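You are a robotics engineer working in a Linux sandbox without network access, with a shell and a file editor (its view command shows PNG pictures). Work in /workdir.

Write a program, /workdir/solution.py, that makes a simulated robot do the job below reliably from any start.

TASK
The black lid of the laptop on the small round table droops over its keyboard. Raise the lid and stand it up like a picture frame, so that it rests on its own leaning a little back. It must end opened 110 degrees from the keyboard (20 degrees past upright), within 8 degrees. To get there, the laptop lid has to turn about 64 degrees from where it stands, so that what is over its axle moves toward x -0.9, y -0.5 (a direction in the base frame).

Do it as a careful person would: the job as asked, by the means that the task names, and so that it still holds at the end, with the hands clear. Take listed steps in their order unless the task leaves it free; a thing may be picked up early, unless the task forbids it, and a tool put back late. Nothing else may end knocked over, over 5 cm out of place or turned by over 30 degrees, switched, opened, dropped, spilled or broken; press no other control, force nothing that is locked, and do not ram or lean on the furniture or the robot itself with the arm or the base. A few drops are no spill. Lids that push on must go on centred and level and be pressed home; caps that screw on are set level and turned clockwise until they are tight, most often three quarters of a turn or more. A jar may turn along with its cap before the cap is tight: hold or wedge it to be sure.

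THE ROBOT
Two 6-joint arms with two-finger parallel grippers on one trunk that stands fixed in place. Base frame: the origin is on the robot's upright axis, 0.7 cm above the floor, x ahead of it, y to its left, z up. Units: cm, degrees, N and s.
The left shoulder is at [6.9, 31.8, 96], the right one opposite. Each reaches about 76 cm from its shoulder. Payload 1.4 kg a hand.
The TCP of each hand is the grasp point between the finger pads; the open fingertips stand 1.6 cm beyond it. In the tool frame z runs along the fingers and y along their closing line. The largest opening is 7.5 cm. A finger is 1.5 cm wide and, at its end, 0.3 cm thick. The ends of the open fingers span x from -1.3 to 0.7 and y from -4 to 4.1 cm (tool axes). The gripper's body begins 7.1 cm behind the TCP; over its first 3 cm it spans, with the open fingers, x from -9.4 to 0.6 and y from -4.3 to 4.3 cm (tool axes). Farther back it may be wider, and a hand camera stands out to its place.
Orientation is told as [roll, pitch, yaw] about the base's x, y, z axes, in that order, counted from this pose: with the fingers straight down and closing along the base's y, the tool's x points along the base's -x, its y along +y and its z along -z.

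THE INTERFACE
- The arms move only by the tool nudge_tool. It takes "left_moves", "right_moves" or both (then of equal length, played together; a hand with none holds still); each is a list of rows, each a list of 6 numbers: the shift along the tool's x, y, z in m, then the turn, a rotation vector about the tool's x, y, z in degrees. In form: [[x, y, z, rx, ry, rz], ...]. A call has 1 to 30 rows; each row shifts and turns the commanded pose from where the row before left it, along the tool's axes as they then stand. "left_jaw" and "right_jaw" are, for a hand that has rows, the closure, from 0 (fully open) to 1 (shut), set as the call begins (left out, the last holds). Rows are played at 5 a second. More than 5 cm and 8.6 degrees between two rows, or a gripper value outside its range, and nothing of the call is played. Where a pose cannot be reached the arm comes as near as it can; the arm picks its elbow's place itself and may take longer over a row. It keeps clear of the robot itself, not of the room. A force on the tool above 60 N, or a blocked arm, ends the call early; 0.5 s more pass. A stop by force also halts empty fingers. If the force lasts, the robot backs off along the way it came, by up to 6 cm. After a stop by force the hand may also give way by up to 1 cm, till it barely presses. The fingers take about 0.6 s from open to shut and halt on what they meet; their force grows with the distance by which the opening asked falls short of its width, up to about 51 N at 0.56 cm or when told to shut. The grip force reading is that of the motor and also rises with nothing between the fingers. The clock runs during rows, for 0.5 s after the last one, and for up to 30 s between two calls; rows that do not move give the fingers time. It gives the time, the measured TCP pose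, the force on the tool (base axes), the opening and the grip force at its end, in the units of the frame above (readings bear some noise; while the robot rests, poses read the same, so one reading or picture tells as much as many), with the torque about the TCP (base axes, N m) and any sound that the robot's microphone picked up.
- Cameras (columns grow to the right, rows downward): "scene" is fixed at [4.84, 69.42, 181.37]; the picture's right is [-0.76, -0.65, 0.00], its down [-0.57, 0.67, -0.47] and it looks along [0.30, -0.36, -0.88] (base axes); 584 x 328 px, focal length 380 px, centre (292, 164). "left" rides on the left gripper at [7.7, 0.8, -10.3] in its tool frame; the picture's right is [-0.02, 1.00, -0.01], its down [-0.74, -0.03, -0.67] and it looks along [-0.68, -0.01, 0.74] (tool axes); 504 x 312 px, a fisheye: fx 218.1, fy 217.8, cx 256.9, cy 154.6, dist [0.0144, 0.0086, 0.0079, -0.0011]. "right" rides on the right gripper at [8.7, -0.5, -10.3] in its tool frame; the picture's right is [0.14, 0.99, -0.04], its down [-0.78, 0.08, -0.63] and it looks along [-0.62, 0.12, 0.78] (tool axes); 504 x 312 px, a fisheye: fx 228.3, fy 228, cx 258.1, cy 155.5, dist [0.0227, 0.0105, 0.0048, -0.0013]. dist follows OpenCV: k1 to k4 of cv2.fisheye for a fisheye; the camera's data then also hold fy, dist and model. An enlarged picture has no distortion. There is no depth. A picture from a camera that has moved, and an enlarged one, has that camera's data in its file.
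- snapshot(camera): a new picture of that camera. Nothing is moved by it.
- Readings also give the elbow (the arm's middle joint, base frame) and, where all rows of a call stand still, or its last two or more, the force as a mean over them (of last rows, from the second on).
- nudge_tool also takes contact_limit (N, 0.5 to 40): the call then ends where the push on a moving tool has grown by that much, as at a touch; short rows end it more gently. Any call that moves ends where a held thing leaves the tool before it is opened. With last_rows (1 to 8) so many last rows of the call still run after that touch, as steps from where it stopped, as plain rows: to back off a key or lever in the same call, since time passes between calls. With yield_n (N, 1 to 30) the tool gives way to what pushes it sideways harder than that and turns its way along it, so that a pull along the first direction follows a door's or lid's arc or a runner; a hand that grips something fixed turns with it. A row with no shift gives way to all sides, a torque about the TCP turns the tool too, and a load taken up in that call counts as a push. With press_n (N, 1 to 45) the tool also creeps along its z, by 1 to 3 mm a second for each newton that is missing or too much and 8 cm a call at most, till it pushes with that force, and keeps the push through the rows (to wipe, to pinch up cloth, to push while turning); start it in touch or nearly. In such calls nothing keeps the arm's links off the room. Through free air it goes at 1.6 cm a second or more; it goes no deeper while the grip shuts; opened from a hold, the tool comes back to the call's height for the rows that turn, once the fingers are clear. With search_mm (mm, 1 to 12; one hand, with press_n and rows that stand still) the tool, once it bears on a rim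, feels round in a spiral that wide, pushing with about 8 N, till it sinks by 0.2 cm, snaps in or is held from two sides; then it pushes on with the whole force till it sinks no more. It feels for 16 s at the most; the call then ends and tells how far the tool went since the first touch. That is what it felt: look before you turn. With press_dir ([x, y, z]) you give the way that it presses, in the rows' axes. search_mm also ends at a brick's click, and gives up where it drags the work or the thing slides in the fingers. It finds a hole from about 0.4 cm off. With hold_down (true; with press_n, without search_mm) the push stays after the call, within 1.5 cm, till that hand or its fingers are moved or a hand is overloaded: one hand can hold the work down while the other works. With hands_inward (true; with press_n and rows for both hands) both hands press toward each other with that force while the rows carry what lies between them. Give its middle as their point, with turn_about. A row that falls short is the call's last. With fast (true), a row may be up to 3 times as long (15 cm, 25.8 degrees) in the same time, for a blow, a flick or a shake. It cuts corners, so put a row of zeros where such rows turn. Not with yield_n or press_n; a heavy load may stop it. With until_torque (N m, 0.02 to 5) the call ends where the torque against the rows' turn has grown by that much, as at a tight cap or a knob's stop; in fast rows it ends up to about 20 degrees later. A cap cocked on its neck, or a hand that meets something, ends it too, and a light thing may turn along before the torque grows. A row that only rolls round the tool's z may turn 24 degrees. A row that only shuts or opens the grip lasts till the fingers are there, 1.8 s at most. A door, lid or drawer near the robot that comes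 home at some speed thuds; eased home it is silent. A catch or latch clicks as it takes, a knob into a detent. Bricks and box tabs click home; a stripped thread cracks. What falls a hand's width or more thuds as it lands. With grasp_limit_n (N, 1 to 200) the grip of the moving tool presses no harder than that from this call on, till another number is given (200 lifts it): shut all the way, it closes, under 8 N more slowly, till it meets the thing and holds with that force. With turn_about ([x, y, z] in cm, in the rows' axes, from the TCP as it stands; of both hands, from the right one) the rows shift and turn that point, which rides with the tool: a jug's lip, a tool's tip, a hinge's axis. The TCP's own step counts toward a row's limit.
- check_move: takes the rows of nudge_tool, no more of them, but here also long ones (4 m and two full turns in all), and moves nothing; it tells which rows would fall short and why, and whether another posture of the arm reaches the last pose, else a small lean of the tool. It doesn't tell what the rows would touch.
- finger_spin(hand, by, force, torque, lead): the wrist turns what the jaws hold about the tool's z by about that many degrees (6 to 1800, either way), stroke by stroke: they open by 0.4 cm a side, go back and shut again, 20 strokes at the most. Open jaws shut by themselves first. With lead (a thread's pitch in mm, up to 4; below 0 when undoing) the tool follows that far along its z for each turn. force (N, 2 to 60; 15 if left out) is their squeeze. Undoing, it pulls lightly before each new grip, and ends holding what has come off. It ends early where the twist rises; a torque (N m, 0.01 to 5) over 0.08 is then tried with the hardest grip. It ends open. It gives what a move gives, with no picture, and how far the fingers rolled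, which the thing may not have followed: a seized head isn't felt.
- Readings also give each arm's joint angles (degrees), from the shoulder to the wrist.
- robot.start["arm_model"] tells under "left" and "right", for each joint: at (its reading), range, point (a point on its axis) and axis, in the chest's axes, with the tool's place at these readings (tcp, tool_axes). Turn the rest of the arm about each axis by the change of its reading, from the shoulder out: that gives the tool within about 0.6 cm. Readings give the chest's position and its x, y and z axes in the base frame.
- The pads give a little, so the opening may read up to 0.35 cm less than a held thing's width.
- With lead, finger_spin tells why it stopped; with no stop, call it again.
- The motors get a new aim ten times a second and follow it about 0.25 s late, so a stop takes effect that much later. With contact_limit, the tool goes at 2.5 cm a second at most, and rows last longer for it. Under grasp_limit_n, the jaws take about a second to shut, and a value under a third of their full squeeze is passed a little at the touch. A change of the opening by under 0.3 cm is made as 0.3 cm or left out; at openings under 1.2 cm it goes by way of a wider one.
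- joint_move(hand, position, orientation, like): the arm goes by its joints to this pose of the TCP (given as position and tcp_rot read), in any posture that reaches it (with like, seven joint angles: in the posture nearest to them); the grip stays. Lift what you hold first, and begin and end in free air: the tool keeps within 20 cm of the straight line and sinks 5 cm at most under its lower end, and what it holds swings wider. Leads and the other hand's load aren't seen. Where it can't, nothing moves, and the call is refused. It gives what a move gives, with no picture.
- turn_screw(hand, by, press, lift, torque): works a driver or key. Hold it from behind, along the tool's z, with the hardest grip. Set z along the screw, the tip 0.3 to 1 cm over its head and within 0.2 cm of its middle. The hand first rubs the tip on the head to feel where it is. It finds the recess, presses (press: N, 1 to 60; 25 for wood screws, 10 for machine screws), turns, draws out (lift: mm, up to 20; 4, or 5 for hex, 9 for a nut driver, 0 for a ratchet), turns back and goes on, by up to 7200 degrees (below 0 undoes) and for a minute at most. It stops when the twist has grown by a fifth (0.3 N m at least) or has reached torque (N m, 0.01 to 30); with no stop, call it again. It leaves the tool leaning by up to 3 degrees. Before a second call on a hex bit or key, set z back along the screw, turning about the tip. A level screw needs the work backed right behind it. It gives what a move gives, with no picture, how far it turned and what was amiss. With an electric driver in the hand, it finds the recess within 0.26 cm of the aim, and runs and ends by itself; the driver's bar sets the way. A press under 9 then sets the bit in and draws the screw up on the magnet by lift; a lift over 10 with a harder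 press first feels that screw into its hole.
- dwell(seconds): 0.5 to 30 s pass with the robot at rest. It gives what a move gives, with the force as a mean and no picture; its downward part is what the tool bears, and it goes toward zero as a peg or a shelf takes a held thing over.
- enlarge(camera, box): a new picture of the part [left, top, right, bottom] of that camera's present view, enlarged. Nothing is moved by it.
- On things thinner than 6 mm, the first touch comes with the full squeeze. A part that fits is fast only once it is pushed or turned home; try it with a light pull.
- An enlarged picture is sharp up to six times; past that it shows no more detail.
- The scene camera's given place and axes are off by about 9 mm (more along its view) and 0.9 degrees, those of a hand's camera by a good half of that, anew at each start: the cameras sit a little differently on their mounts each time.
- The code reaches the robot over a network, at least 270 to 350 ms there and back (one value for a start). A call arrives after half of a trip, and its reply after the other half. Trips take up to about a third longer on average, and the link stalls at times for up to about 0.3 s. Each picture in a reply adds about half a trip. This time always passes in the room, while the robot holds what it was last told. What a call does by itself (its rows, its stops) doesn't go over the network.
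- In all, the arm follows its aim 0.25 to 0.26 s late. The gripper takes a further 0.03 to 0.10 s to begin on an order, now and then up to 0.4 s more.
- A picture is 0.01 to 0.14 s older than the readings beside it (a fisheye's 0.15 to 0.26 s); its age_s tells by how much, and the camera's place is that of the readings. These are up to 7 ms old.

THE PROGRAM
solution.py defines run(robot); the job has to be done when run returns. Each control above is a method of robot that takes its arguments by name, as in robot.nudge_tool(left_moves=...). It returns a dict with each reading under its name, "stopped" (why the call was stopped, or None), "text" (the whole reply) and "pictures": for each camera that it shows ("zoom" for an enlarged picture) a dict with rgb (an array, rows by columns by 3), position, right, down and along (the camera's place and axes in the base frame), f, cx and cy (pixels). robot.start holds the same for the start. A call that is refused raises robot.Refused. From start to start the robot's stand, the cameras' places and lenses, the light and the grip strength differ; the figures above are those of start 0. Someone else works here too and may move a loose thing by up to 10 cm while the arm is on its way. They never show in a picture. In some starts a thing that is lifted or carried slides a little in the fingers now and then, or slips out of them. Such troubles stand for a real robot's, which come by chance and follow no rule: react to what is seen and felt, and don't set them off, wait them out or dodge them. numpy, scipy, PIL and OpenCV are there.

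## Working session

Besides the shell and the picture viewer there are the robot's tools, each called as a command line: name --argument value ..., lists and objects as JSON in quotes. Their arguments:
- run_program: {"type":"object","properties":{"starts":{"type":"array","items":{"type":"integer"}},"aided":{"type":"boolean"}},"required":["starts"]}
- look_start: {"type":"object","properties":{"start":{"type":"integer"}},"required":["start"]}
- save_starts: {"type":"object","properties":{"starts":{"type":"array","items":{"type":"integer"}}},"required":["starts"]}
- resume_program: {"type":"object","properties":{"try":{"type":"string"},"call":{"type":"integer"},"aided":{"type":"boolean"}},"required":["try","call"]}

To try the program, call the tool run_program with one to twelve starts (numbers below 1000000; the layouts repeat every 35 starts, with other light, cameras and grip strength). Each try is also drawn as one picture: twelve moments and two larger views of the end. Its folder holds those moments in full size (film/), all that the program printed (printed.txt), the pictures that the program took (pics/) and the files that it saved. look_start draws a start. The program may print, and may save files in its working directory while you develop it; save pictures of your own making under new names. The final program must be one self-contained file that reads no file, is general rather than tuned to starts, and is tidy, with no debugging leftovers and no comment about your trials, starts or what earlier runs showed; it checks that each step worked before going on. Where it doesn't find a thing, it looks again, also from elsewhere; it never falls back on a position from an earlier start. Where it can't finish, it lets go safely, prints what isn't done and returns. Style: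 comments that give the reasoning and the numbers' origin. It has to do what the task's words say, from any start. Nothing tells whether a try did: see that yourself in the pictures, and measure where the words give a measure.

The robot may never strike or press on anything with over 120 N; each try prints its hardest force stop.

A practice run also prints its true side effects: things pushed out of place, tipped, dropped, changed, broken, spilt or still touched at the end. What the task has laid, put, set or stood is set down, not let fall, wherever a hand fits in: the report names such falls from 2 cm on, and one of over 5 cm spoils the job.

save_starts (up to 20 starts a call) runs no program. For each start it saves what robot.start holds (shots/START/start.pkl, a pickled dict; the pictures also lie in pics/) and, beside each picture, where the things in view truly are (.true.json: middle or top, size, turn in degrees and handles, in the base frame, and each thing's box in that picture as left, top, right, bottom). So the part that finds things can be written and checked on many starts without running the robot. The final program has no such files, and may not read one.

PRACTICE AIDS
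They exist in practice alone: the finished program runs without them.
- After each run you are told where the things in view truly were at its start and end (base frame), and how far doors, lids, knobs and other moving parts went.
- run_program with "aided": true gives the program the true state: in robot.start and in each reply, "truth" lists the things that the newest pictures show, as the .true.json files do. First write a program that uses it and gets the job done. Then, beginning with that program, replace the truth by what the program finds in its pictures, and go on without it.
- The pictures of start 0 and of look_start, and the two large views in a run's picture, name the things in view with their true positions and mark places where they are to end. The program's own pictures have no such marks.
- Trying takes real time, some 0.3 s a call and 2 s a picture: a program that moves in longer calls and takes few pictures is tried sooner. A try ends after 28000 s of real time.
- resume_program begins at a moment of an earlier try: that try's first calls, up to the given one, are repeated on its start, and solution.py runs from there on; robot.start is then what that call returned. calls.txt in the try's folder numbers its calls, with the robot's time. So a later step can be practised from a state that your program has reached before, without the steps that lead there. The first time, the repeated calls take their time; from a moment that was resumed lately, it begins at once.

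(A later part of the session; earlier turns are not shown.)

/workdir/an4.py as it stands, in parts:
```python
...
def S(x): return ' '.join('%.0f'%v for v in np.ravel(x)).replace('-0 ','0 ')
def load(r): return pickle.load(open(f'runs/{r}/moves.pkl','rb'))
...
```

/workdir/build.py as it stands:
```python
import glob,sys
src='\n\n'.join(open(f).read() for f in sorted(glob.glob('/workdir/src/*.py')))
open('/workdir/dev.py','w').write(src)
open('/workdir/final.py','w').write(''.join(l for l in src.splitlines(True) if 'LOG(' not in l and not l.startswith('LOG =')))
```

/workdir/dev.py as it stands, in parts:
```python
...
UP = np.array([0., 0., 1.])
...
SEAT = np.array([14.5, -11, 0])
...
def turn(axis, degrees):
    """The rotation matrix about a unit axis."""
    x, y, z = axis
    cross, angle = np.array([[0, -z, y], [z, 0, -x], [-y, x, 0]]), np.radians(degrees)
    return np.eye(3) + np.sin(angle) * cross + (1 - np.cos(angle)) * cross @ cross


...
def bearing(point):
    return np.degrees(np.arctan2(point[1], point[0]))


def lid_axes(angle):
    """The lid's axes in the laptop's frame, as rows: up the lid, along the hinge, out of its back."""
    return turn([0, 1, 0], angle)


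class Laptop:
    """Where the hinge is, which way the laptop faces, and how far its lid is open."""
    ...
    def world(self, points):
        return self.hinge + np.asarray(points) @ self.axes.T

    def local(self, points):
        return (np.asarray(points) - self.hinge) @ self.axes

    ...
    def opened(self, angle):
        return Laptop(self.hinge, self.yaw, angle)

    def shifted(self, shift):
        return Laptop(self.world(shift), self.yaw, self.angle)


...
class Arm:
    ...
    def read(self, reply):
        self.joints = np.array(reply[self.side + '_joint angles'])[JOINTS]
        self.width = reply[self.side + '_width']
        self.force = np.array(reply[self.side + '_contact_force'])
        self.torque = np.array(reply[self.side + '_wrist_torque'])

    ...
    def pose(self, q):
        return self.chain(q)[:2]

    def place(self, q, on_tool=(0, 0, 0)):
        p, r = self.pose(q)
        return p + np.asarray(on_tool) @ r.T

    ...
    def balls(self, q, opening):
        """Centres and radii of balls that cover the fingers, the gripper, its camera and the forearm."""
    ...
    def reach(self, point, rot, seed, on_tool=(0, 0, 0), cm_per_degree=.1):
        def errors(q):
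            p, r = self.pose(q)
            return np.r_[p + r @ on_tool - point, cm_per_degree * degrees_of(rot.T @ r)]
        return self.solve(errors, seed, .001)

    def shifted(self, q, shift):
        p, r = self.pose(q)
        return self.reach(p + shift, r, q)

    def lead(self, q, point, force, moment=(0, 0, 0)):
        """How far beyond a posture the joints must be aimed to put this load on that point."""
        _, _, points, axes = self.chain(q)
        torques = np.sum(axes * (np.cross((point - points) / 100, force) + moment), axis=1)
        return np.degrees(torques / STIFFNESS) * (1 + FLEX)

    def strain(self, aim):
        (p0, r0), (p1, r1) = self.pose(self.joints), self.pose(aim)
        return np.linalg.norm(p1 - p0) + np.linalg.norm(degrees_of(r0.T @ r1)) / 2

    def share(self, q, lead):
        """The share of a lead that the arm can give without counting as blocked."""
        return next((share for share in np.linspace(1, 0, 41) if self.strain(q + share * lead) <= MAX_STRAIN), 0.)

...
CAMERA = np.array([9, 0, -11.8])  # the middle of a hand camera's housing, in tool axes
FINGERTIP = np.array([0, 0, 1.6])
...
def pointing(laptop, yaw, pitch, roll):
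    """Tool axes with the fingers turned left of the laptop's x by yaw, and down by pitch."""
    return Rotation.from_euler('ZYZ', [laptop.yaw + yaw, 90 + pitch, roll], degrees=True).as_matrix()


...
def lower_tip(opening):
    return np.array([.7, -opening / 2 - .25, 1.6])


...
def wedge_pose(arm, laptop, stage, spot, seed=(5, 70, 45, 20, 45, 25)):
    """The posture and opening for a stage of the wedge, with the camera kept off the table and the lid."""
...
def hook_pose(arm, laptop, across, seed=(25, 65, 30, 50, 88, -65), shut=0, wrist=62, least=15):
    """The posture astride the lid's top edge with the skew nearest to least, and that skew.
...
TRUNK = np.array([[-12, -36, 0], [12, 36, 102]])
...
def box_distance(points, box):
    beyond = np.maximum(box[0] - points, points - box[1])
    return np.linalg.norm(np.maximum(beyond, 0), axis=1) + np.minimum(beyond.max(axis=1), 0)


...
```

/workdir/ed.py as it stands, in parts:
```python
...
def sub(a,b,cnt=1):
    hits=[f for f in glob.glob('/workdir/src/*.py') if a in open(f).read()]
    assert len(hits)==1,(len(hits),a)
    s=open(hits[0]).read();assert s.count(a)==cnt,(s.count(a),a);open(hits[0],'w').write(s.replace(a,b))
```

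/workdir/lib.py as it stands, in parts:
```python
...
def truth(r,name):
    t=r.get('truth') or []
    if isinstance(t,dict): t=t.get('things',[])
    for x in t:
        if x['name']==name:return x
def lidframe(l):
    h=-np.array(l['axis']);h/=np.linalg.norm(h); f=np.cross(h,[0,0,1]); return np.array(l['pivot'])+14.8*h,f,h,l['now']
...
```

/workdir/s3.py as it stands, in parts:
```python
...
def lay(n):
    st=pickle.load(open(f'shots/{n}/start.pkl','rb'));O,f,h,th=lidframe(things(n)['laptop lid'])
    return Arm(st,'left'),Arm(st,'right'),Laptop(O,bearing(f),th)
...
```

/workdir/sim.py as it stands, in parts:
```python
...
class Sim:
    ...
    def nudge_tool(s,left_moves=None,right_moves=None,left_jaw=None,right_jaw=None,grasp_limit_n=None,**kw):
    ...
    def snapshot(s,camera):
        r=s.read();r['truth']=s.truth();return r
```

View /workdir/runs/040_start3/film.png

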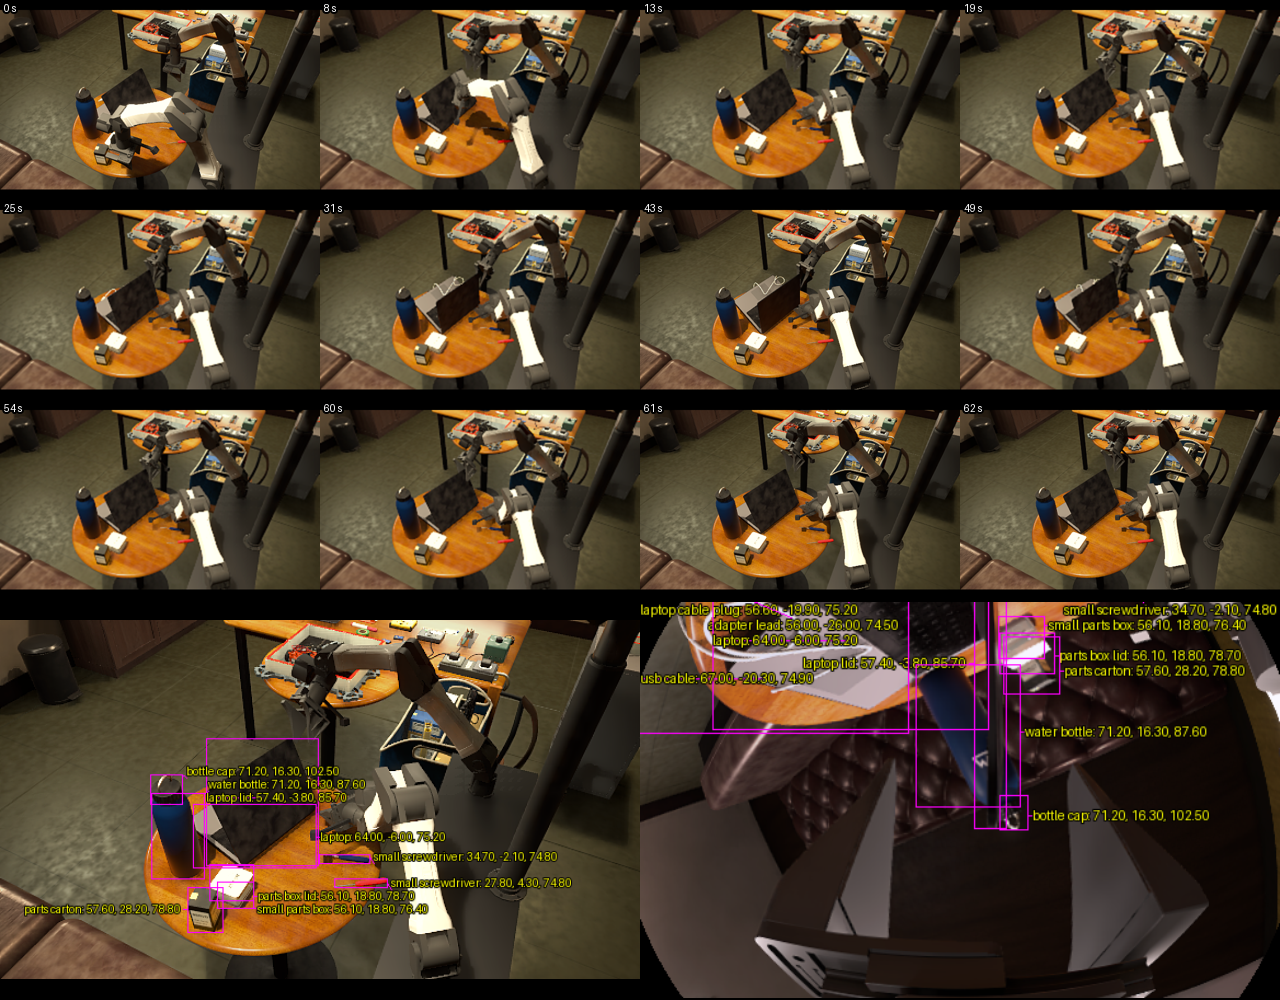

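```bash
cd /workdir && cat > an5.py <<'E'
from an4 import *
def track(r,a,b,every=1):
    st,M=load(r);A={s:dev.Arm(st,s) for s in('left','right')};lines=open(f'runs/{r}/log.txt').read().split('\n')
    D=pickle.load(open(f'runs/{r}/data.pkl','rb'));L=dev.Laptop.of(D[1]['true'])
    for i,m in enumerate(M[:-1]):
        if not a<=m['line']<b or i%every or not m['calls']:continue
        rep=m['calls'][-1][1];l,rt=A['left'],A['right'];l.read(rep);rt.read(rep)
        p=L.local(l.place(l.joints,[0,l.width/2,1.6]));R=L.axes.T@l.pose(l.joints)[1]
        if p[2]>30:continue
        print(i,'Ltip',S(p),'z',S(R[:,2]*10),'y',S(R[:,1]*10),'F',S(-l.force@L.axes),'|R',S(L.local(rt.place(rt.joints,[0,0,1.6]))),'F',S(-rt.force@L.axes),'|',' '.join(x.split(' w')[0] for x in lines[m['line']:M[i+1]['line']])[:50])
if __name__=='__main__': track(sys.argv[1],*map(int,sys.argv[2:]))
E
grep -n -m2 "straddled\|^off" runs/039_start68/log.txt | cut -c1-50; n=$(grep -n -m1 straddled runs/039_start68/log.txt | cut -d: -f1); python an5.py 039_start68 $((n-1)) $((n+14)); python an5.py 039_start44 2 16;  python an5.py 039_start42 2 22
```

```text
31:straddled skew 70 est 68 r 242 w7.5 0.0 F [-3. 
51:off  w7.5 0.0 F [10. -9.  2.] [-0.  2. 22.]
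50 Ltip 6 -4 28 z 7 -3 -6 y 7 0 7 F 7 -3 1 |R 16 -11 3 F -2 -1 0 | 
51 Ltip 10 -6 23 z 7 -4 -6 y 7 0 8 F 10 -4 2 |R 16 -11 3 F -3 -1 -1 | 
52 Ltip 12 -7 22 z 7 -4 -5 y 6 0 8 F 8 -3 -2 |R 16 -11 3 F -1 -1 -1 | 
53 Ltip 13 -7 21 z 7 -4 -5 y 6 0 8 F -7 3 -4 |R 16 -11 3 F -3 -1 -0 | 
54 Ltip 13 -7 21 z 8 -4 -5 y 6 0 8 F 0 1 -3 |R 15 -11 -0 F -3 2 -17 | 
55 Ltip 12 -7 20 z 7 -4 -6 y 6 0 8 F 4 -3 -3 |R 15 -11 -0 F -3 2 -20 | straddled skew 70 est 68 r 242
56 Ltip 12 -7 20 z 7 -4 -6 y 6 0 8 F -4 1 -5 |R 15 -10 -1 F 0 2 -23 | pull j4 43 s 69 T 0 sh 100 est 69 r 244 f -12 h -9
57 Ltip 12 -7 20 z 7 -4 -6 y 6 0 8 F -7 1 -7 |R 15 -10 -1 F 2 3 -23 | pull j4 49 s 68 T 4 sh 100 est 70 r 244 f -13 h -8
58 Ltip 11 -7 20 z 7 -4 -6 y 6 0 8 F -7 0 -8 |R 15 -10 -0 F 2 3 -23 | pull j4 52 s 66 T 7 sh 100 est 71 r 245 f -14 h -7
59 Ltip 11 -7 20 z 7 -3 -6 y 6 0 8 F -7 -3 -10 |R 15 -10 -1 F -2 1 -24 | pull j4 56 s 65 T 11 sh 100 est 72 r 247 f -14 h -
60 Ltip 11 -6 20 z 7 -3 -6 y 7 0 8 F -7 -4 -10 |R 15 -10 -1 F 3 3 -24 | pull j4 58 s 64 T 15 sh 100 est 73 r 246 f -16 h -
61 Ltip 11 -6 20 z 7 -3 -6 y 7 0 7 F -4 -5 -9 |R 15 -10 -1 F -1 1 -24 | pull j4 59 s 63 T 19 sh 100 est 73 r 247 f -17 h -
62 Ltip 10 -6 20 z 7 -3 -6 y 7 0 7 F -8 -2 -9 |R 15 -10 -1 F 3 1 -25 | pull j4 61 s 60 T 22 sh 100 est 74 r 248 f -19 h -
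63 Ltip 10 -6 20 z 7 -3 -7 y 7 0 7 F -8 -4 -9 |R 14 -9 -0 F -1 0 -24 | pull j4 63 s 57 T 26 sh 98 est 76 r 248 f -22 h 4 
64 Ltip 9 -6 20 z 7 -3 -7 y 7 0 7 F -9 -6 -9 |R 14 -9 -1 F 0 -2 -24 | pull j4 66 s 55 T 28 sh 95 est 77 r 247 f -26 h 7 
65 Ltip 9 -6 20 z 7 -3 -7 y 7 0 7 F -9 -6 -9 |R 14 -9 -0 F -1 -1 -24 | pull j4 68 s 52 T 30 sh 92 est 78 r 246 f -28 h 9 
66 Ltip 8 -6 20 z 7 -3 -7 y 7 0 7 F -6 -6 -7 |R 13 -9 -0 F -1 -2 -24 | pull j4 69 s 51 T 32 sh 92 est 79 r 245 f -31 h 11
67 Ltip 8 -6 20 z 7 -3 -7 y 7 0 7 F -6 -8 -8 |R 13 -9 -0 F 0 -2 -24 | pull j4 70 s 50 T 33 sh 92 est 79 r 246 f -33 h 11
68 Ltip 8 -6 20 z 7 -3 -7 y 7 0 7 F -7 -7 -8 |R 13 -9 -1 F -1 -2 -24 | pull j4 70 s 49 T 32 sh 92 est 80 r 246 f -34 h 11
69 Ltip 8 -6 20 z 7 -3 -7 y 7 0 7 F -8 -7 -8 |R 13 -9 -1 F 0 -2 -25 | pull j4 70 s 50 T 31 sh 98 est 80 r 245 f -35 h 12
9 Ltip 11 -1 29 z 4 -1 -9 y 9 0 4 F 4 -2 3 |R 1 -19 38 F -5 -2 -1 | sight 64(0 0)0 err [1.6 0.  0.5 0.1 1.6] shares [0
10 Ltip 12 -1 21 z 3 -1 -10 y 10 0 3 F 1 2 -1 |R 1 -19 38 F -3 -1 -0 | 
11 Ltip 13 -2 18 z 3 -1 -10 y 10 0 3 F 7 -3 1 |R 1 -19 38 F -7 -2 -1 | 
12 Ltip 10 -1 14 z 2 -1 -10 y 10 0 2 F -9 1 -1 |R 1 -19 38 F -5 -1 -1 | drag d 0 s 39 H 2 D 0 rise 0
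13 Ltip 10 -1 14 z 2 -1 -10 y 10 0 2 F -11 0 -1 |R 1 -19 38 F -5 -1 -1 | drag d 0 s 38 H 2 D 0 rise -0
14 Ltip 9 -1 15 z 2 -1 -10 y 10 0 2 F -8 -1 0 |R 1 -19 38 F -3 -1 -0 | drag d 14 s 37 H 4 D 0 rise 5
15 Ltip 7 -1 15 z 2 -1 -10 y 10 0 2 F -10 0 -3 |R 1 -19 38 F -4 -2 -0 | drag d 29 s 36 H 5 D 0 rise 10
16 Ltip 6 -1 14 z 1 -1 -10 y 10 0 1 F -4 -2 -3 |R 1 -19 38 F -5 -2 -1 | drag d 42 s 36 H 6 D 4 rise 2
17 Ltip 5 -1 14 z 1 -1 -10 y 10 0 1 F -9 0 -3 |R 1 -19 38 F -4 -1 -1 | drag d 45 s 36 H 4 D 3 rise 1
18 Ltip 2 -2 13 z 0 -1 -10 y 10 0 0 F -2 -1 5 |R 1 -19 38 F -6 -1 -0 | drag d 74 s 35 H 4 D 3 rise -11
19 Ltip 0 -2 13 z 0 -1 -10 y 10 0 -0 F -5 2 -0 |R 1 -19 38 F -5 -1 -1 | drag d 97 s 34 H 2 D 2 rise -13
20 Ltip 0 -2 13 z 0 -1 -10 y 10 0 -0 F -1 1 0 |R 1 -19 38 F -5 -1 -1 | 
21 Ltip 1 -2 14 z 0 -1 -10 y 10 0 -0 F -1 1 -2 |R 1 -19 38 F -5 -2 -0 | 
22 Ltip 2 -2 23 z 2 -1 -10 y 10 0 2 F -1 1 0 |R 1 -19 38 F -6 -1 -1 | off 
23 Ltip 2 -2 23 z 2 -1 -10 y 10 0 2 F -1 2 0 |R -1 -20 40 F 0 0 0 | 
24 Ltip 2 -2 23 z 2 -1 -10 y 10 0 2 F -2 1 -1 |R -4 -21 39 F -11 -2 -4 | 
28 Ltip -1 -2 28 z 3 -2 -9 y 10 0 3 F 1 1 -1 |R -4 -21 39 F -7 -1 -3 | sight 64(-13 -1)1 err [1.  0.3 0.5 0.6 1.3] shares
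29 Ltip -1 -3 21 z 1 -1 -10 y 10 0 1 F 6 -3 2 |R -4 -21 39 F -8 -1 -3 | 
30 Ltip 0 -3 18 z 1 -1 -10 y 10 0 1 F -1 0 -2 |R -4 -21 39 F -8 -1 -2 | 
31 Ltip -3 -3 15 z 0 -1 -10 y 10 0 0 F -5 1 -1 |R -4 -21 39 F -7 -2 -3 | drag d 0 s 31 H 2 D 0 rise 0
32 Ltip -4 -3 15 z 0 -1 -10 y 10 0 0 F -5 2 -1 |R -4 -21 39 F -8 -1 -4 | drag d 11 s 30 H 2 D 0 rise 0
9 Ltip 16 -1 25 z 4 -2 -9 y 9 0 4 F 14 -4 6 |R 1 -19 37 F 5 1 3 | sight 46(0 0)0 err [ 0.4  0.3  0.4 -1.4  0.7] shar
10 Ltip 17 -1 18 z 3 -2 -9 y 9 0 3 F 13 -4 4 |R 1 -19 37 F 3 0 3 | 
11 Ltip 18 -2 14 z 3 -2 -9 y 10 0 3 F 12 -5 2 |R 1 -19 37 F 2 0 2 | 
12 Ltip 18 -2 12 z 3 -2 -9 y 10 0 3 F -13 4 -4 |R 1 -19 37 F 1 0 2 | 
13 Ltip 17 -2 12 z 3 -2 -9 y 10 0 3 F -5 1 -2 |R 1 -19 37 F 1 0 3 | drag d 0 s 58 H 2 D 0 rise 0
14 Ltip 17 -2 13 z 3 -2 -9 y 10 0 3 F -13 2 -3 |R 1 -19 37 F 2 1 3 | drag d 2 s 57 H 2 D 0 rise 3
15 Ltip 16 -2 13 z 3 -2 -9 y 10 0 3 F -5 -1 -2 |R 1 -19 37 F 2 0 3 | drag d 10 s 56 H 3 D 0 rise 11
16 Ltip 16 -2 13 z 3 -2 -9 y 10 0 3 F -9 -1 -6 |R 1 -19 37 F 2 0 3 | drag d 12 s 56 H 5 D 4 rise 14
17 Ltip 16 -2 13 z 3 -2 -9 y 10 0 3 F -8 -2 -10 |R 1 -19 37 F 1 -1 3 | drag d 11 s 56 H 7 D 8 rise 14
18 Ltip 16 -2 13 z 3 -2 -9 y 10 0 3 F -6 -3 -13 |R 1 -19 37 F 4 0 3 | drag d 10 s 56 H 9 D 12 rise 12
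19 Ltip 16 -2 13 z 3 -2 -9 y 10 0 3 F -10 -2 -15 |R 1 -19 37 F 2 1 2 | drag d 10 s 56 H 11 D 16 rise 12
20 Ltip 16 -2 13 z 3 -2 -9 y 10 0 3 F -12 -1 -16 |R 1 -19 37 F 2 0 2 | drag d 9 s 56 H 12 D 20 rise 12
21 Ltip 16 -2 13 z 3 -2 -9 y 10 0 3 F -17 0 -15 |R 1 -19 37 F 3 0 3 | drag d 11 s 54 H 12 D 22 rise 11
22 Ltip 7 -2 6 z 0 -1 -10 y 10 0 -0 F -2 1 1 |R 1 -19 37 F -2 -1 -0 | 
23 Ltip 8 -2 6 z 0 -1 -10 y 10 0 -0 F 7 -1 3 |R 1 -19 37 F 1 0 -0 | 
24 Ltip 11 -2 8 z 0 -2 -10 y 10 0 0 F 5 -1 0 |R 1 -19 37 F -3 -1 -1 | 
25 Ltip 10 -1 17 z 2 -2 -10 y 10 0 2 F 0 1 -0 |R 1 -19 37 F -3 0 -0 | off 
26 Ltip 10 -1 17 z 2 -2 -10 y 10 0 2 F -2 2 1 |R 0 -19 36 F -14 -2 -5 | 
27 Ltip 10 -1 17 z 2 -2 -10 y 10 0 2 F -5 3 -1 |R -1 -20 37 F -8 0 -1 | 
36 Ltip -10 -9 21 z 8 1 -6 y 6 0 8 F -1 -1 -2 |R -7 -9 1 F -5 0 -12 | 
37 Ltip -17 -11 11 z 8 0 -5 y 5 -1 8 F 0 -1 -2 |R -7 -9 1 F -4 1 -13 | 
38 Ltip -17 -11 11 z 8 0 -5 y 5 -1 8 F -1 -2 -1 |R -7 -9 1 F -5 1 -12 | 
39 Ltip -17 -11 11 z 8 0 -5 y 5 -1 8 F -1 0 -2 |R -7 -9 1 F -4 1 -12 | 
40 Ltip -17 -11 11 z 8 0 -5 y 5 -1 8 F -1 -2 1 |R -7 -9 1 F -4 1 -12 | 
41 Ltip -17 -11 10 z 8 0 -5 y 5 -1 8 F -1 -1 -1 |R -7 -8 1 F 2 3 -18 | wedge s 180 heave 0 sh 100 lag 40 f -14 h 5 z -2
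42 Ltip -17 -11 10 z 8 0 -5 y 5 -1 8 F 0 -2 -1 |R -7 -9 1 F 2 2 -18 | wedge s 180 heave 3 sh 100 lag 39 f -12 h 2 z -3
43 Ltip -17 -11 10 z 8 0 -5 y 5 -1 8 F 0 0 -2 |R -7 -9 1 F 3 3 -18 | wedge s 180 heave 6 sh 100 lag 39 f -12 h 2 z -3
44 Ltip -17 -11 10 z 8 0 -5 y 5 -1 8 F 1 -1 -1 |R -7 -9 1 F -5 2 -17 | wedge s 180 heave 9 sh 100 lag 38 f -11 h 2 z -3
45 Ltip -17 -11 11 z 8 0 -5 y 5 -1 8 F 0 -3 -1 |R -7 -9 1 F 0 4 -17 | wedge s 180 heave 12 sh 100 lag 36 f -10 h 1 z -2
46 Ltip -17 -11 11 z 9 0 -5 y 5 -1 8 F 1 -2 -0 |R -7 -9 1 F 1 5 -17 | wedge s 180 heave 15 sh 100 lag 35 f -11 h 2 z -3
```

```bash
cd /workdir && cat > rp.py <<'E'
import sys; sys.path.insert(0,'/workdir')
import pickle, numpy as np, dev
from lib import truth, lidframe
RUN,A,B='039_start68',55,75
def run(robot):
    st,M=pickle.load(open(f'/workdir/runs/{RUN}/moves.pkl','rb'));O,f,h,th=lidframe(truth(robot.start,'laptop lid'));L=dev.Laptop(O,dev.bearing(f),th)
    for i,m in enumerate(M[:B]):
        for kw,_ in m['calls']: r=robot.nudge_tool(**kw)
        if i>=A and (i%2 or i>68):
            t=truth(robot.snapshot(camera='scene'),'laptop lid');O,f,h,th=lidframe(t);top=L.local(t['handles'][0]);o=L.local(O)
            print(i,'th',th,'hinge',o.round(1),'yaw %.0f roll %.1f'%(dev.bearing(-np.array(t['axis']))-90-L.yaw,np.degrees(t['axis'][2])),'top',top.round(1))
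E
cp rp.py solution.py
```

```text
(no output)
```

run_program --starts '[68]' --aided true

```text
start 68: the program ran to its end; ended at 141 s after 88 calls; force stops 0; side effects: laptop is still touched; picture: runs/041_start68/film.png
truly, at the start (base frame, cm): laptop lid middle [66.0, -1.6, 84.7], turned to 45.7 degrees (shut 0.0, open 130.0); small screwdriver middle [35.2, 12.5, 75.6], turned -90.0 degrees; parts box lid middle [59.4, 20.5, 79.5], turned 109.0 degrees; small parts box middle [59.4, 20.5, 77.2], turned 109.0 degrees; parts carton middle [63.4, 30.3, 79.5], turned 158.0 degrees; adapter lead middle [65.5, -23.1, 75.1]; small screwdriver middle [37.2, 3.3, 75.6], turned 129.0 degrees; water bottle middle [73.4, 24.1, 88.4], turned 53.0 degrees; bottle cap middle [73.4, 24.1, 103.3], turned 53.0 degrees; laptop middle [70.0, -2.3, 75.6], turned 170.0 degrees
truly, at the end (base frame, cm): laptop lid middle [60.8, -2.0, 87.1], turned to 71.5 degrees (shut 0.0, open 130.0); adapter lead middle [74.0, -20.3, 74.9]; usb cable middle [85.4, -11.2, 73.0]; laptop middle [68.7, 0.7, 75.6], turned -161.0 degrees; small screwdriver middle [37.2, 3.3, 75.6], turned 129.0 degrees; usb plug middle [87.6, 3.7, 75.2], turned 127.0 degrees; small screwdriver middle [35.2, 12.5, 75.6], turned -90.0 degrees; parts box lid middle [59.4, 20.5, 79.5], turned 109.0 degrees; small parts box middle [59.4, 20.5, 77.2], turned 109.0 degrees; parts carton middle [63.4, 30.3, 79.5], turned 158.0 degrees; water bottle middle [73.4, 24.2, 88.4], turned 52.0 degrees; bottle cap middle [73.4, 24.2, 103.3], turned 52.0 degrees
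truly, parts that move: laptop lid turns from 0 (shut) to 130 (open) degrees: 45.7 at the start, 45.4 to 71.5 on the way, 71.5 at the end
55 th 66.7 hinge [2.  1.6 0. ] yaw 7 roll 0.0 top [10.3  2.7 20.6]
57 th 66.7 hinge [1.4 1.6 0. ] yaw 9 roll 0.0 top [ 9.5  2.9 20.6]
59 th 66.8 hinge [0.9 1.4 0. ] yaw 11 roll 0.0 top [ 9.   3.  20.6]
61 th 66.9 hinge [0.3 1.3 0. ] yaw 13 roll 0.0 top [ 8.3  3.1 20.6]
63 th 67.0 hinge [-1.4  0.5  0. ] yaw 19 roll 0.0 top [ 6.5  3.2 20.7]
65 th 67.1 hinge [-2.7 -0.   0. ] yaw 23 roll 0.0 top [ 5.   3.2 20.7]
67 th 67.7 hinge [-3.  -0.2  0. ] yaw 24 roll 0.0 top [ 4.3  3.1 20.8]
69 th 68.5 hinge [-3.1 -0.2  0. ] yaw 24 roll 0.0 top [ 4.   2.9 20.9]
70 th 68.6 hinge [-3.1 -0.2  0. ] yaw 24 roll 0.0 top [ 3.9  2.9 20.9]
71 th 69.1 hinge [-3.1 -0.2  0. ] yaw 24 roll 0.0 top [ 3.7  2.9 20.9]
72 th 70.4 hinge [-3.1 -0.2  0. ] yaw 24 roll 0.0 top [ 3.3  2.6 21.1]
73 th 71.5 hinge [-0.5 -2.3  0. ] yaw 28 roll 0.0 top [ 5.3  0.7 21.2]
74 th 71.5 hinge [-0.3 -2.7  0. ] yaw 28 roll 0.0 top [ 5.5  0.5 21.2]
```

```bash
cd /workdir && python - <<'E'
import re,glob,numpy as np
for r in ['036_start0','036_start12','036_start3']+['039_start%d'%n for n in(34,44,46,53,54,69,45,58,68,51)]:
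    P=[]
    for l in open(f'runs/{r}/log.txt'):
        if l.startswith('straddled'):P.append([])
        if l.startswith('pull'):
            t=l.split(' w')[0].split()[1:];P[-1].append(dict(zip(t[::2],map(float,t[1::2]))))
    for p in [p for p in P if len(p)>4][:2]:
        d=[np.hypot(x['f']-p[0]['f'],x['h']-p[0]['h']) for x in p]
        print(r[9:],'s%.0f'%p[0]['s'],' '.join('%.0f:%.0f/%.0f'%(x['est'],x['T'],y) for x,y in list(zip(p,d))[3::3][:9]))
E
grep -h "^wedge" runs/039_start{46,53,69,68}/log.txt | awk '{if($3%100==0||$3==340) printf "%s:%s ",$3,$5; if($3==600)print ""}'
```

```text
200:0 300:4 340:5 400:4 500:3 600:3 
200:0 300:14 340:16 400:16 500:19 600:19 
300:0 340:3 400:10 500:9 600:10 
200:0 300:14 340:16 400:17 500:19 600:19 Traceback (most recent call last):
  File "<stdin>", line 9, in <module>
KeyError: 'f'
```

```bash
cd /workdir && python - <<'E'
import re,glob,numpy as np
for r in ['039_start%d'%n for n in(34,44,46,53,54,69,45,58,68,51)]:
    P=[]
    for l in open(f'runs/{r}/log.txt'):
        if l.startswith('straddled'):P.append([])
        if l.startswith('pull'):
            t=l.split(' w')[0].split()[1:];P[-1].append(dict(zip(t[::2],map(float,t[1::2]))))
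    for p in [p for p in P if len(p)>6][:1]:
        d=[np.hypot(x['f']-p[0]['f'],x['h']-p[0]['h']) for x in p]
        print(r[9:],'s%.0f'%p[0]['s'],' '.join('%.0f:%.0f/%.0f'%(x['est'],x['T'],y) for x,y in list(zip(p,d))[3::3][:9]))
E
```

```text
34 s38 67:15/1 72:23/3 73:32/3 86:34/3 96:31/2 107:28/2
44 s29 70:9/7 77:14/9 86:16/11 96:16/9 105:16/10
46 s62 78:8/3 86:12/5 95:13/5
53 s66 72:12/1 75:22/0 81:25/0 84:24/2 89:34/1 94:41/2 98:51/1 105:51/1
54 s42 44:14/0 56:13/0 66:10/0 78:8/0 88:7/0 97:7/0 106:7/1
69 s67 69:12/3 74:21/2 82:24/2 89:26/3 96:30/3 104:34/2
45 s50 59:16/2 66:22/14 73:23/19 77:32/24
58 s50 57:15/14 63:24/40 77:27/58
68 s69 72:11/3 74:22/11 78:30/24 80:32/30 81:37/31 137:45/15
51 s57 60:9/2 61:23/17 66:27/25 68:38/26 70:52/26 79:60/26 89:53/26 97:56/26 109:54/28
```

```bash
cd /workdir && cp -r src src_v1 && cat ed.py && python - <<'E'
from ed import sub
sub('''    """Where the hinge is, which way the laptop faces, and how far its lid is open."""

    def __init__(self, hinge, yaw, angle):
        self.hinge, self.yaw, self.angle = np.array(hinge, float), yaw, angle
        self.axes = turn(UP, yaw)
''','''    """Where the hinge is, which way the laptop faces, how far its lid is open and its front raised."""

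    def __init__(self, hinge, yaw, angle, tilt=0):
        self.hinge, self.yaw, self.angle, self.tilt = np.array(hinge, float), yaw, angle, tilt
        self.axes = turn(UP, yaw) @ lid_axes(tilt).T
''')
sub('''    def opened(self, angle):
        return Laptop(self.hinge, self.yaw, angle)
''','''    def opened(self, angle, tilt=0):
        return Laptop(self.hinge, self.yaw, angle, tilt)
''')
sub('''MAX_STRAIN = 37.5  # lag in cm plus half the lag in degrees; from about 40 an arm counts as blocked
''','''# An arm counts as blocked once one joint lags by 28.6 degrees, or its strain comes to about 40: the
# tool's lag in cm plus half its lag in degrees.
MAX_LAG, MAX_STRAIN = 26, 37.5
''')
sub('''        return next((share for share in np.linspace(1, 0, 41) if self.strain(q + share * lead) <= MAX_STRAIN), 0.)
''','''        for share in np.linspace(1, 0, 41):
            aim = q + share * lead
            if np.abs(aim - self.joints).max() <= MAX_LAG and self.strain(aim) <= MAX_STRAIN:
                break
        return share
''')
sub('''    return Rotation.from_euler('ZYZ', [laptop.yaw + yaw, 90 + pitch, roll], degrees=True).as_matrix()''','''    return laptop.axes @ Rotation.from_euler('ZYZ', [yaw, 90 + pitch, roll], degrees=True).as_matrix()''')
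sub('''30 * (r[2, 1] - wanted[2, 1]),
                     [5, 5, 10] * (r[:, 2] - wanted[:, 2]), 3''','''30 * off[2, 1],
                     [5, 5, 10] * off[:, 2], 3''')
sub('''        _, across, up = r @ (CAMERA - tip) @ laptop.axes
''','''        off, (_, across, up) = laptop.axes.T @ (r - wanted), r @ (CAMERA - tip) @ laptop.axes
''')
E
cat > s5.py <<'E'
import build
from s3 import *
for n,d in((34,0),(34,11),(5,11),(21,11),(0,17),(9,20)):
    l,r,L=lay(n);L=L.shifted([-d,-.15*d,0]);o=''
    for t in(0,20,35):
        T=L.opened(60,t);q=wedge_pose(r,T,0,SEAT)[0];r.joints=q;lead=r.lead(q,r.place(q,lower_tip(0)),T.axes@[0,0,-40]);sh=r.share(q,lead)
        o+=f'|t{t} {q} N{40*sh:.0f} j5 {(q+sh*lead)[4]:.0f}'
    print(n,d,'D%.0f'%np.linalg.norm(L.world(SEAT)-r.points[1]),o.replace('.  ',' ').replace('. ',' '))
    o=''
    for yaw,pitch,roll,s6 in((20,40,-90,85),(20,40,90,-85)):
        q=r.reach(L.world([0,-8,-1.4]),pointing(L,yaw,pitch,roll),[30,60,90,-30,90,s6],FINGERTIP,.02);c,ra=r.balls(q,0);lo=L.local(c)
        o+=f'|{q} z{r.pose(q)[1][:,2]@L.axes*10} cam{L.local(r.place(q,CAMERA))} trunk{(box_distance(c,TRUNK)-ra).min():.0f}'
    print('    ',o.replace('.  ',' ').replace('. ',' '),'skew',[round(hook_pose(l,L.opened(a),-8,shut=1,wrist=56,least=0)[1]) for a in(60,70,80,90,100)])
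E
python s5.py
```

```text
import glob
def sub(a,b,cnt=1):
    hits=[f for f in glob.glob('/workdir/src/*.py') if a in open(f).read()]
    assert len(hits)==1,(len(hits),a)
    s=open(hits[0]).read();assert s.count(a)==cnt,(s.count(a),a);open(hits[0],'w').write(s.replace(a,b))
34 0 D69 |t0 [ 3 94 24 6 46 40.] N20 j5 56|t20 [ 3 82 39 0 40 23.] N25 j5 59|t35 [  2 76 53 -15 38 58.] N27 j5 63
     |[ 35 57 100 -24 108 -74.] z[ 7 3 -6.] cam[ -7 -20  7.] trunk12|[  44  99  24  58 158 -110.] z[ 7 -6 -4.] cam[-6 0 11.] trunk10 skew [76, 62, 48, 33, 20]
34 11 D59 |t0 [ 3 69 72 -5 37 28.] N27 j5 56|t20 [  1 63 86 -23 36 62.] N28 j5 61|t35 [  2 54 100 -41 38 58.] N27 j5 63
     |[ 45 48 124 -36 115 -66.] z[ 7 3 -6.] cam[ -7 -20  7.] trunk8|[  54  87  63  70 170 -110.] z[ 8 -5 -1.] cam[-6 5 5.] trunk7 skew [55, 44, 33, 22, 12]
5 11 D55 |t0 [  8 60 90 -15 38 30.] N29 j5 58|t20 [  7 55 101 -31 37 63.] N29 j5 63|t35 [  7 47 114 -48 39 59.] N28 j5 65
     |[ 55 43 130 -35 120 -61.] z[ 7 3 -6.] cam[ -7 -20  7.] trunk4|[  64  81  76  70 170 -110.] z[ 9 -5 -1.] cam[-7 5 4.] trunk2 skew [45, 35, 26, 17, 9]
21 11 D49 |t0 [ -9 52 104 -13 33 20.] N32 j5 59|t20 [-11 47 114 -29 30 54.] N26 j5 56|t35 [-11 40 126 -48 31 52.] N26 j5 57
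     |[ 45 36 148 -45 119 -61.] z[ 7 2 -7.] cam[ -7 -20  7.] trunk4|[  56  75  98  70 170 -110.] z[ 9 -5 -1.] cam[-8 6 1.] trunk5 skew [54, 43, 33, 24, 14]
0 17 D70 |t0 [35 93 24 6 46 39.] N20 j5 56|t20 [34 89 24 8 37 22.] N25 j5 56|t35 [33 84 34 0 31 53.] N26 j5 57
     |[ 36 101 24 61 14 115.] z[-1 10 -2.] cam[  6 -19  9.] trunk13|[ 51 53 110 -34 92 91.] z[ 7 3 -6.] cam[-13 -3  7.] trunk7 skew [28, 22, 15, 9, 3]
9 20 D70 |t0 [38 93 24 7 46 40.] N20 j5 56|t20 [38 87 24 11 38 21.] N25 j5 57|t35 [36 78 45 -8 35 56.] N27 j5 61
     |[ 68 55 102 -25 105 -76.] z[ 7 3 -6.] cam[ -7 -20  7.] trunk2|[ 57 52 109 -31 96 95.] z[ 7 3 -6.] cam[-13 -3  7.] trunk6 skew [30, 23, 16, 9, 4]
```

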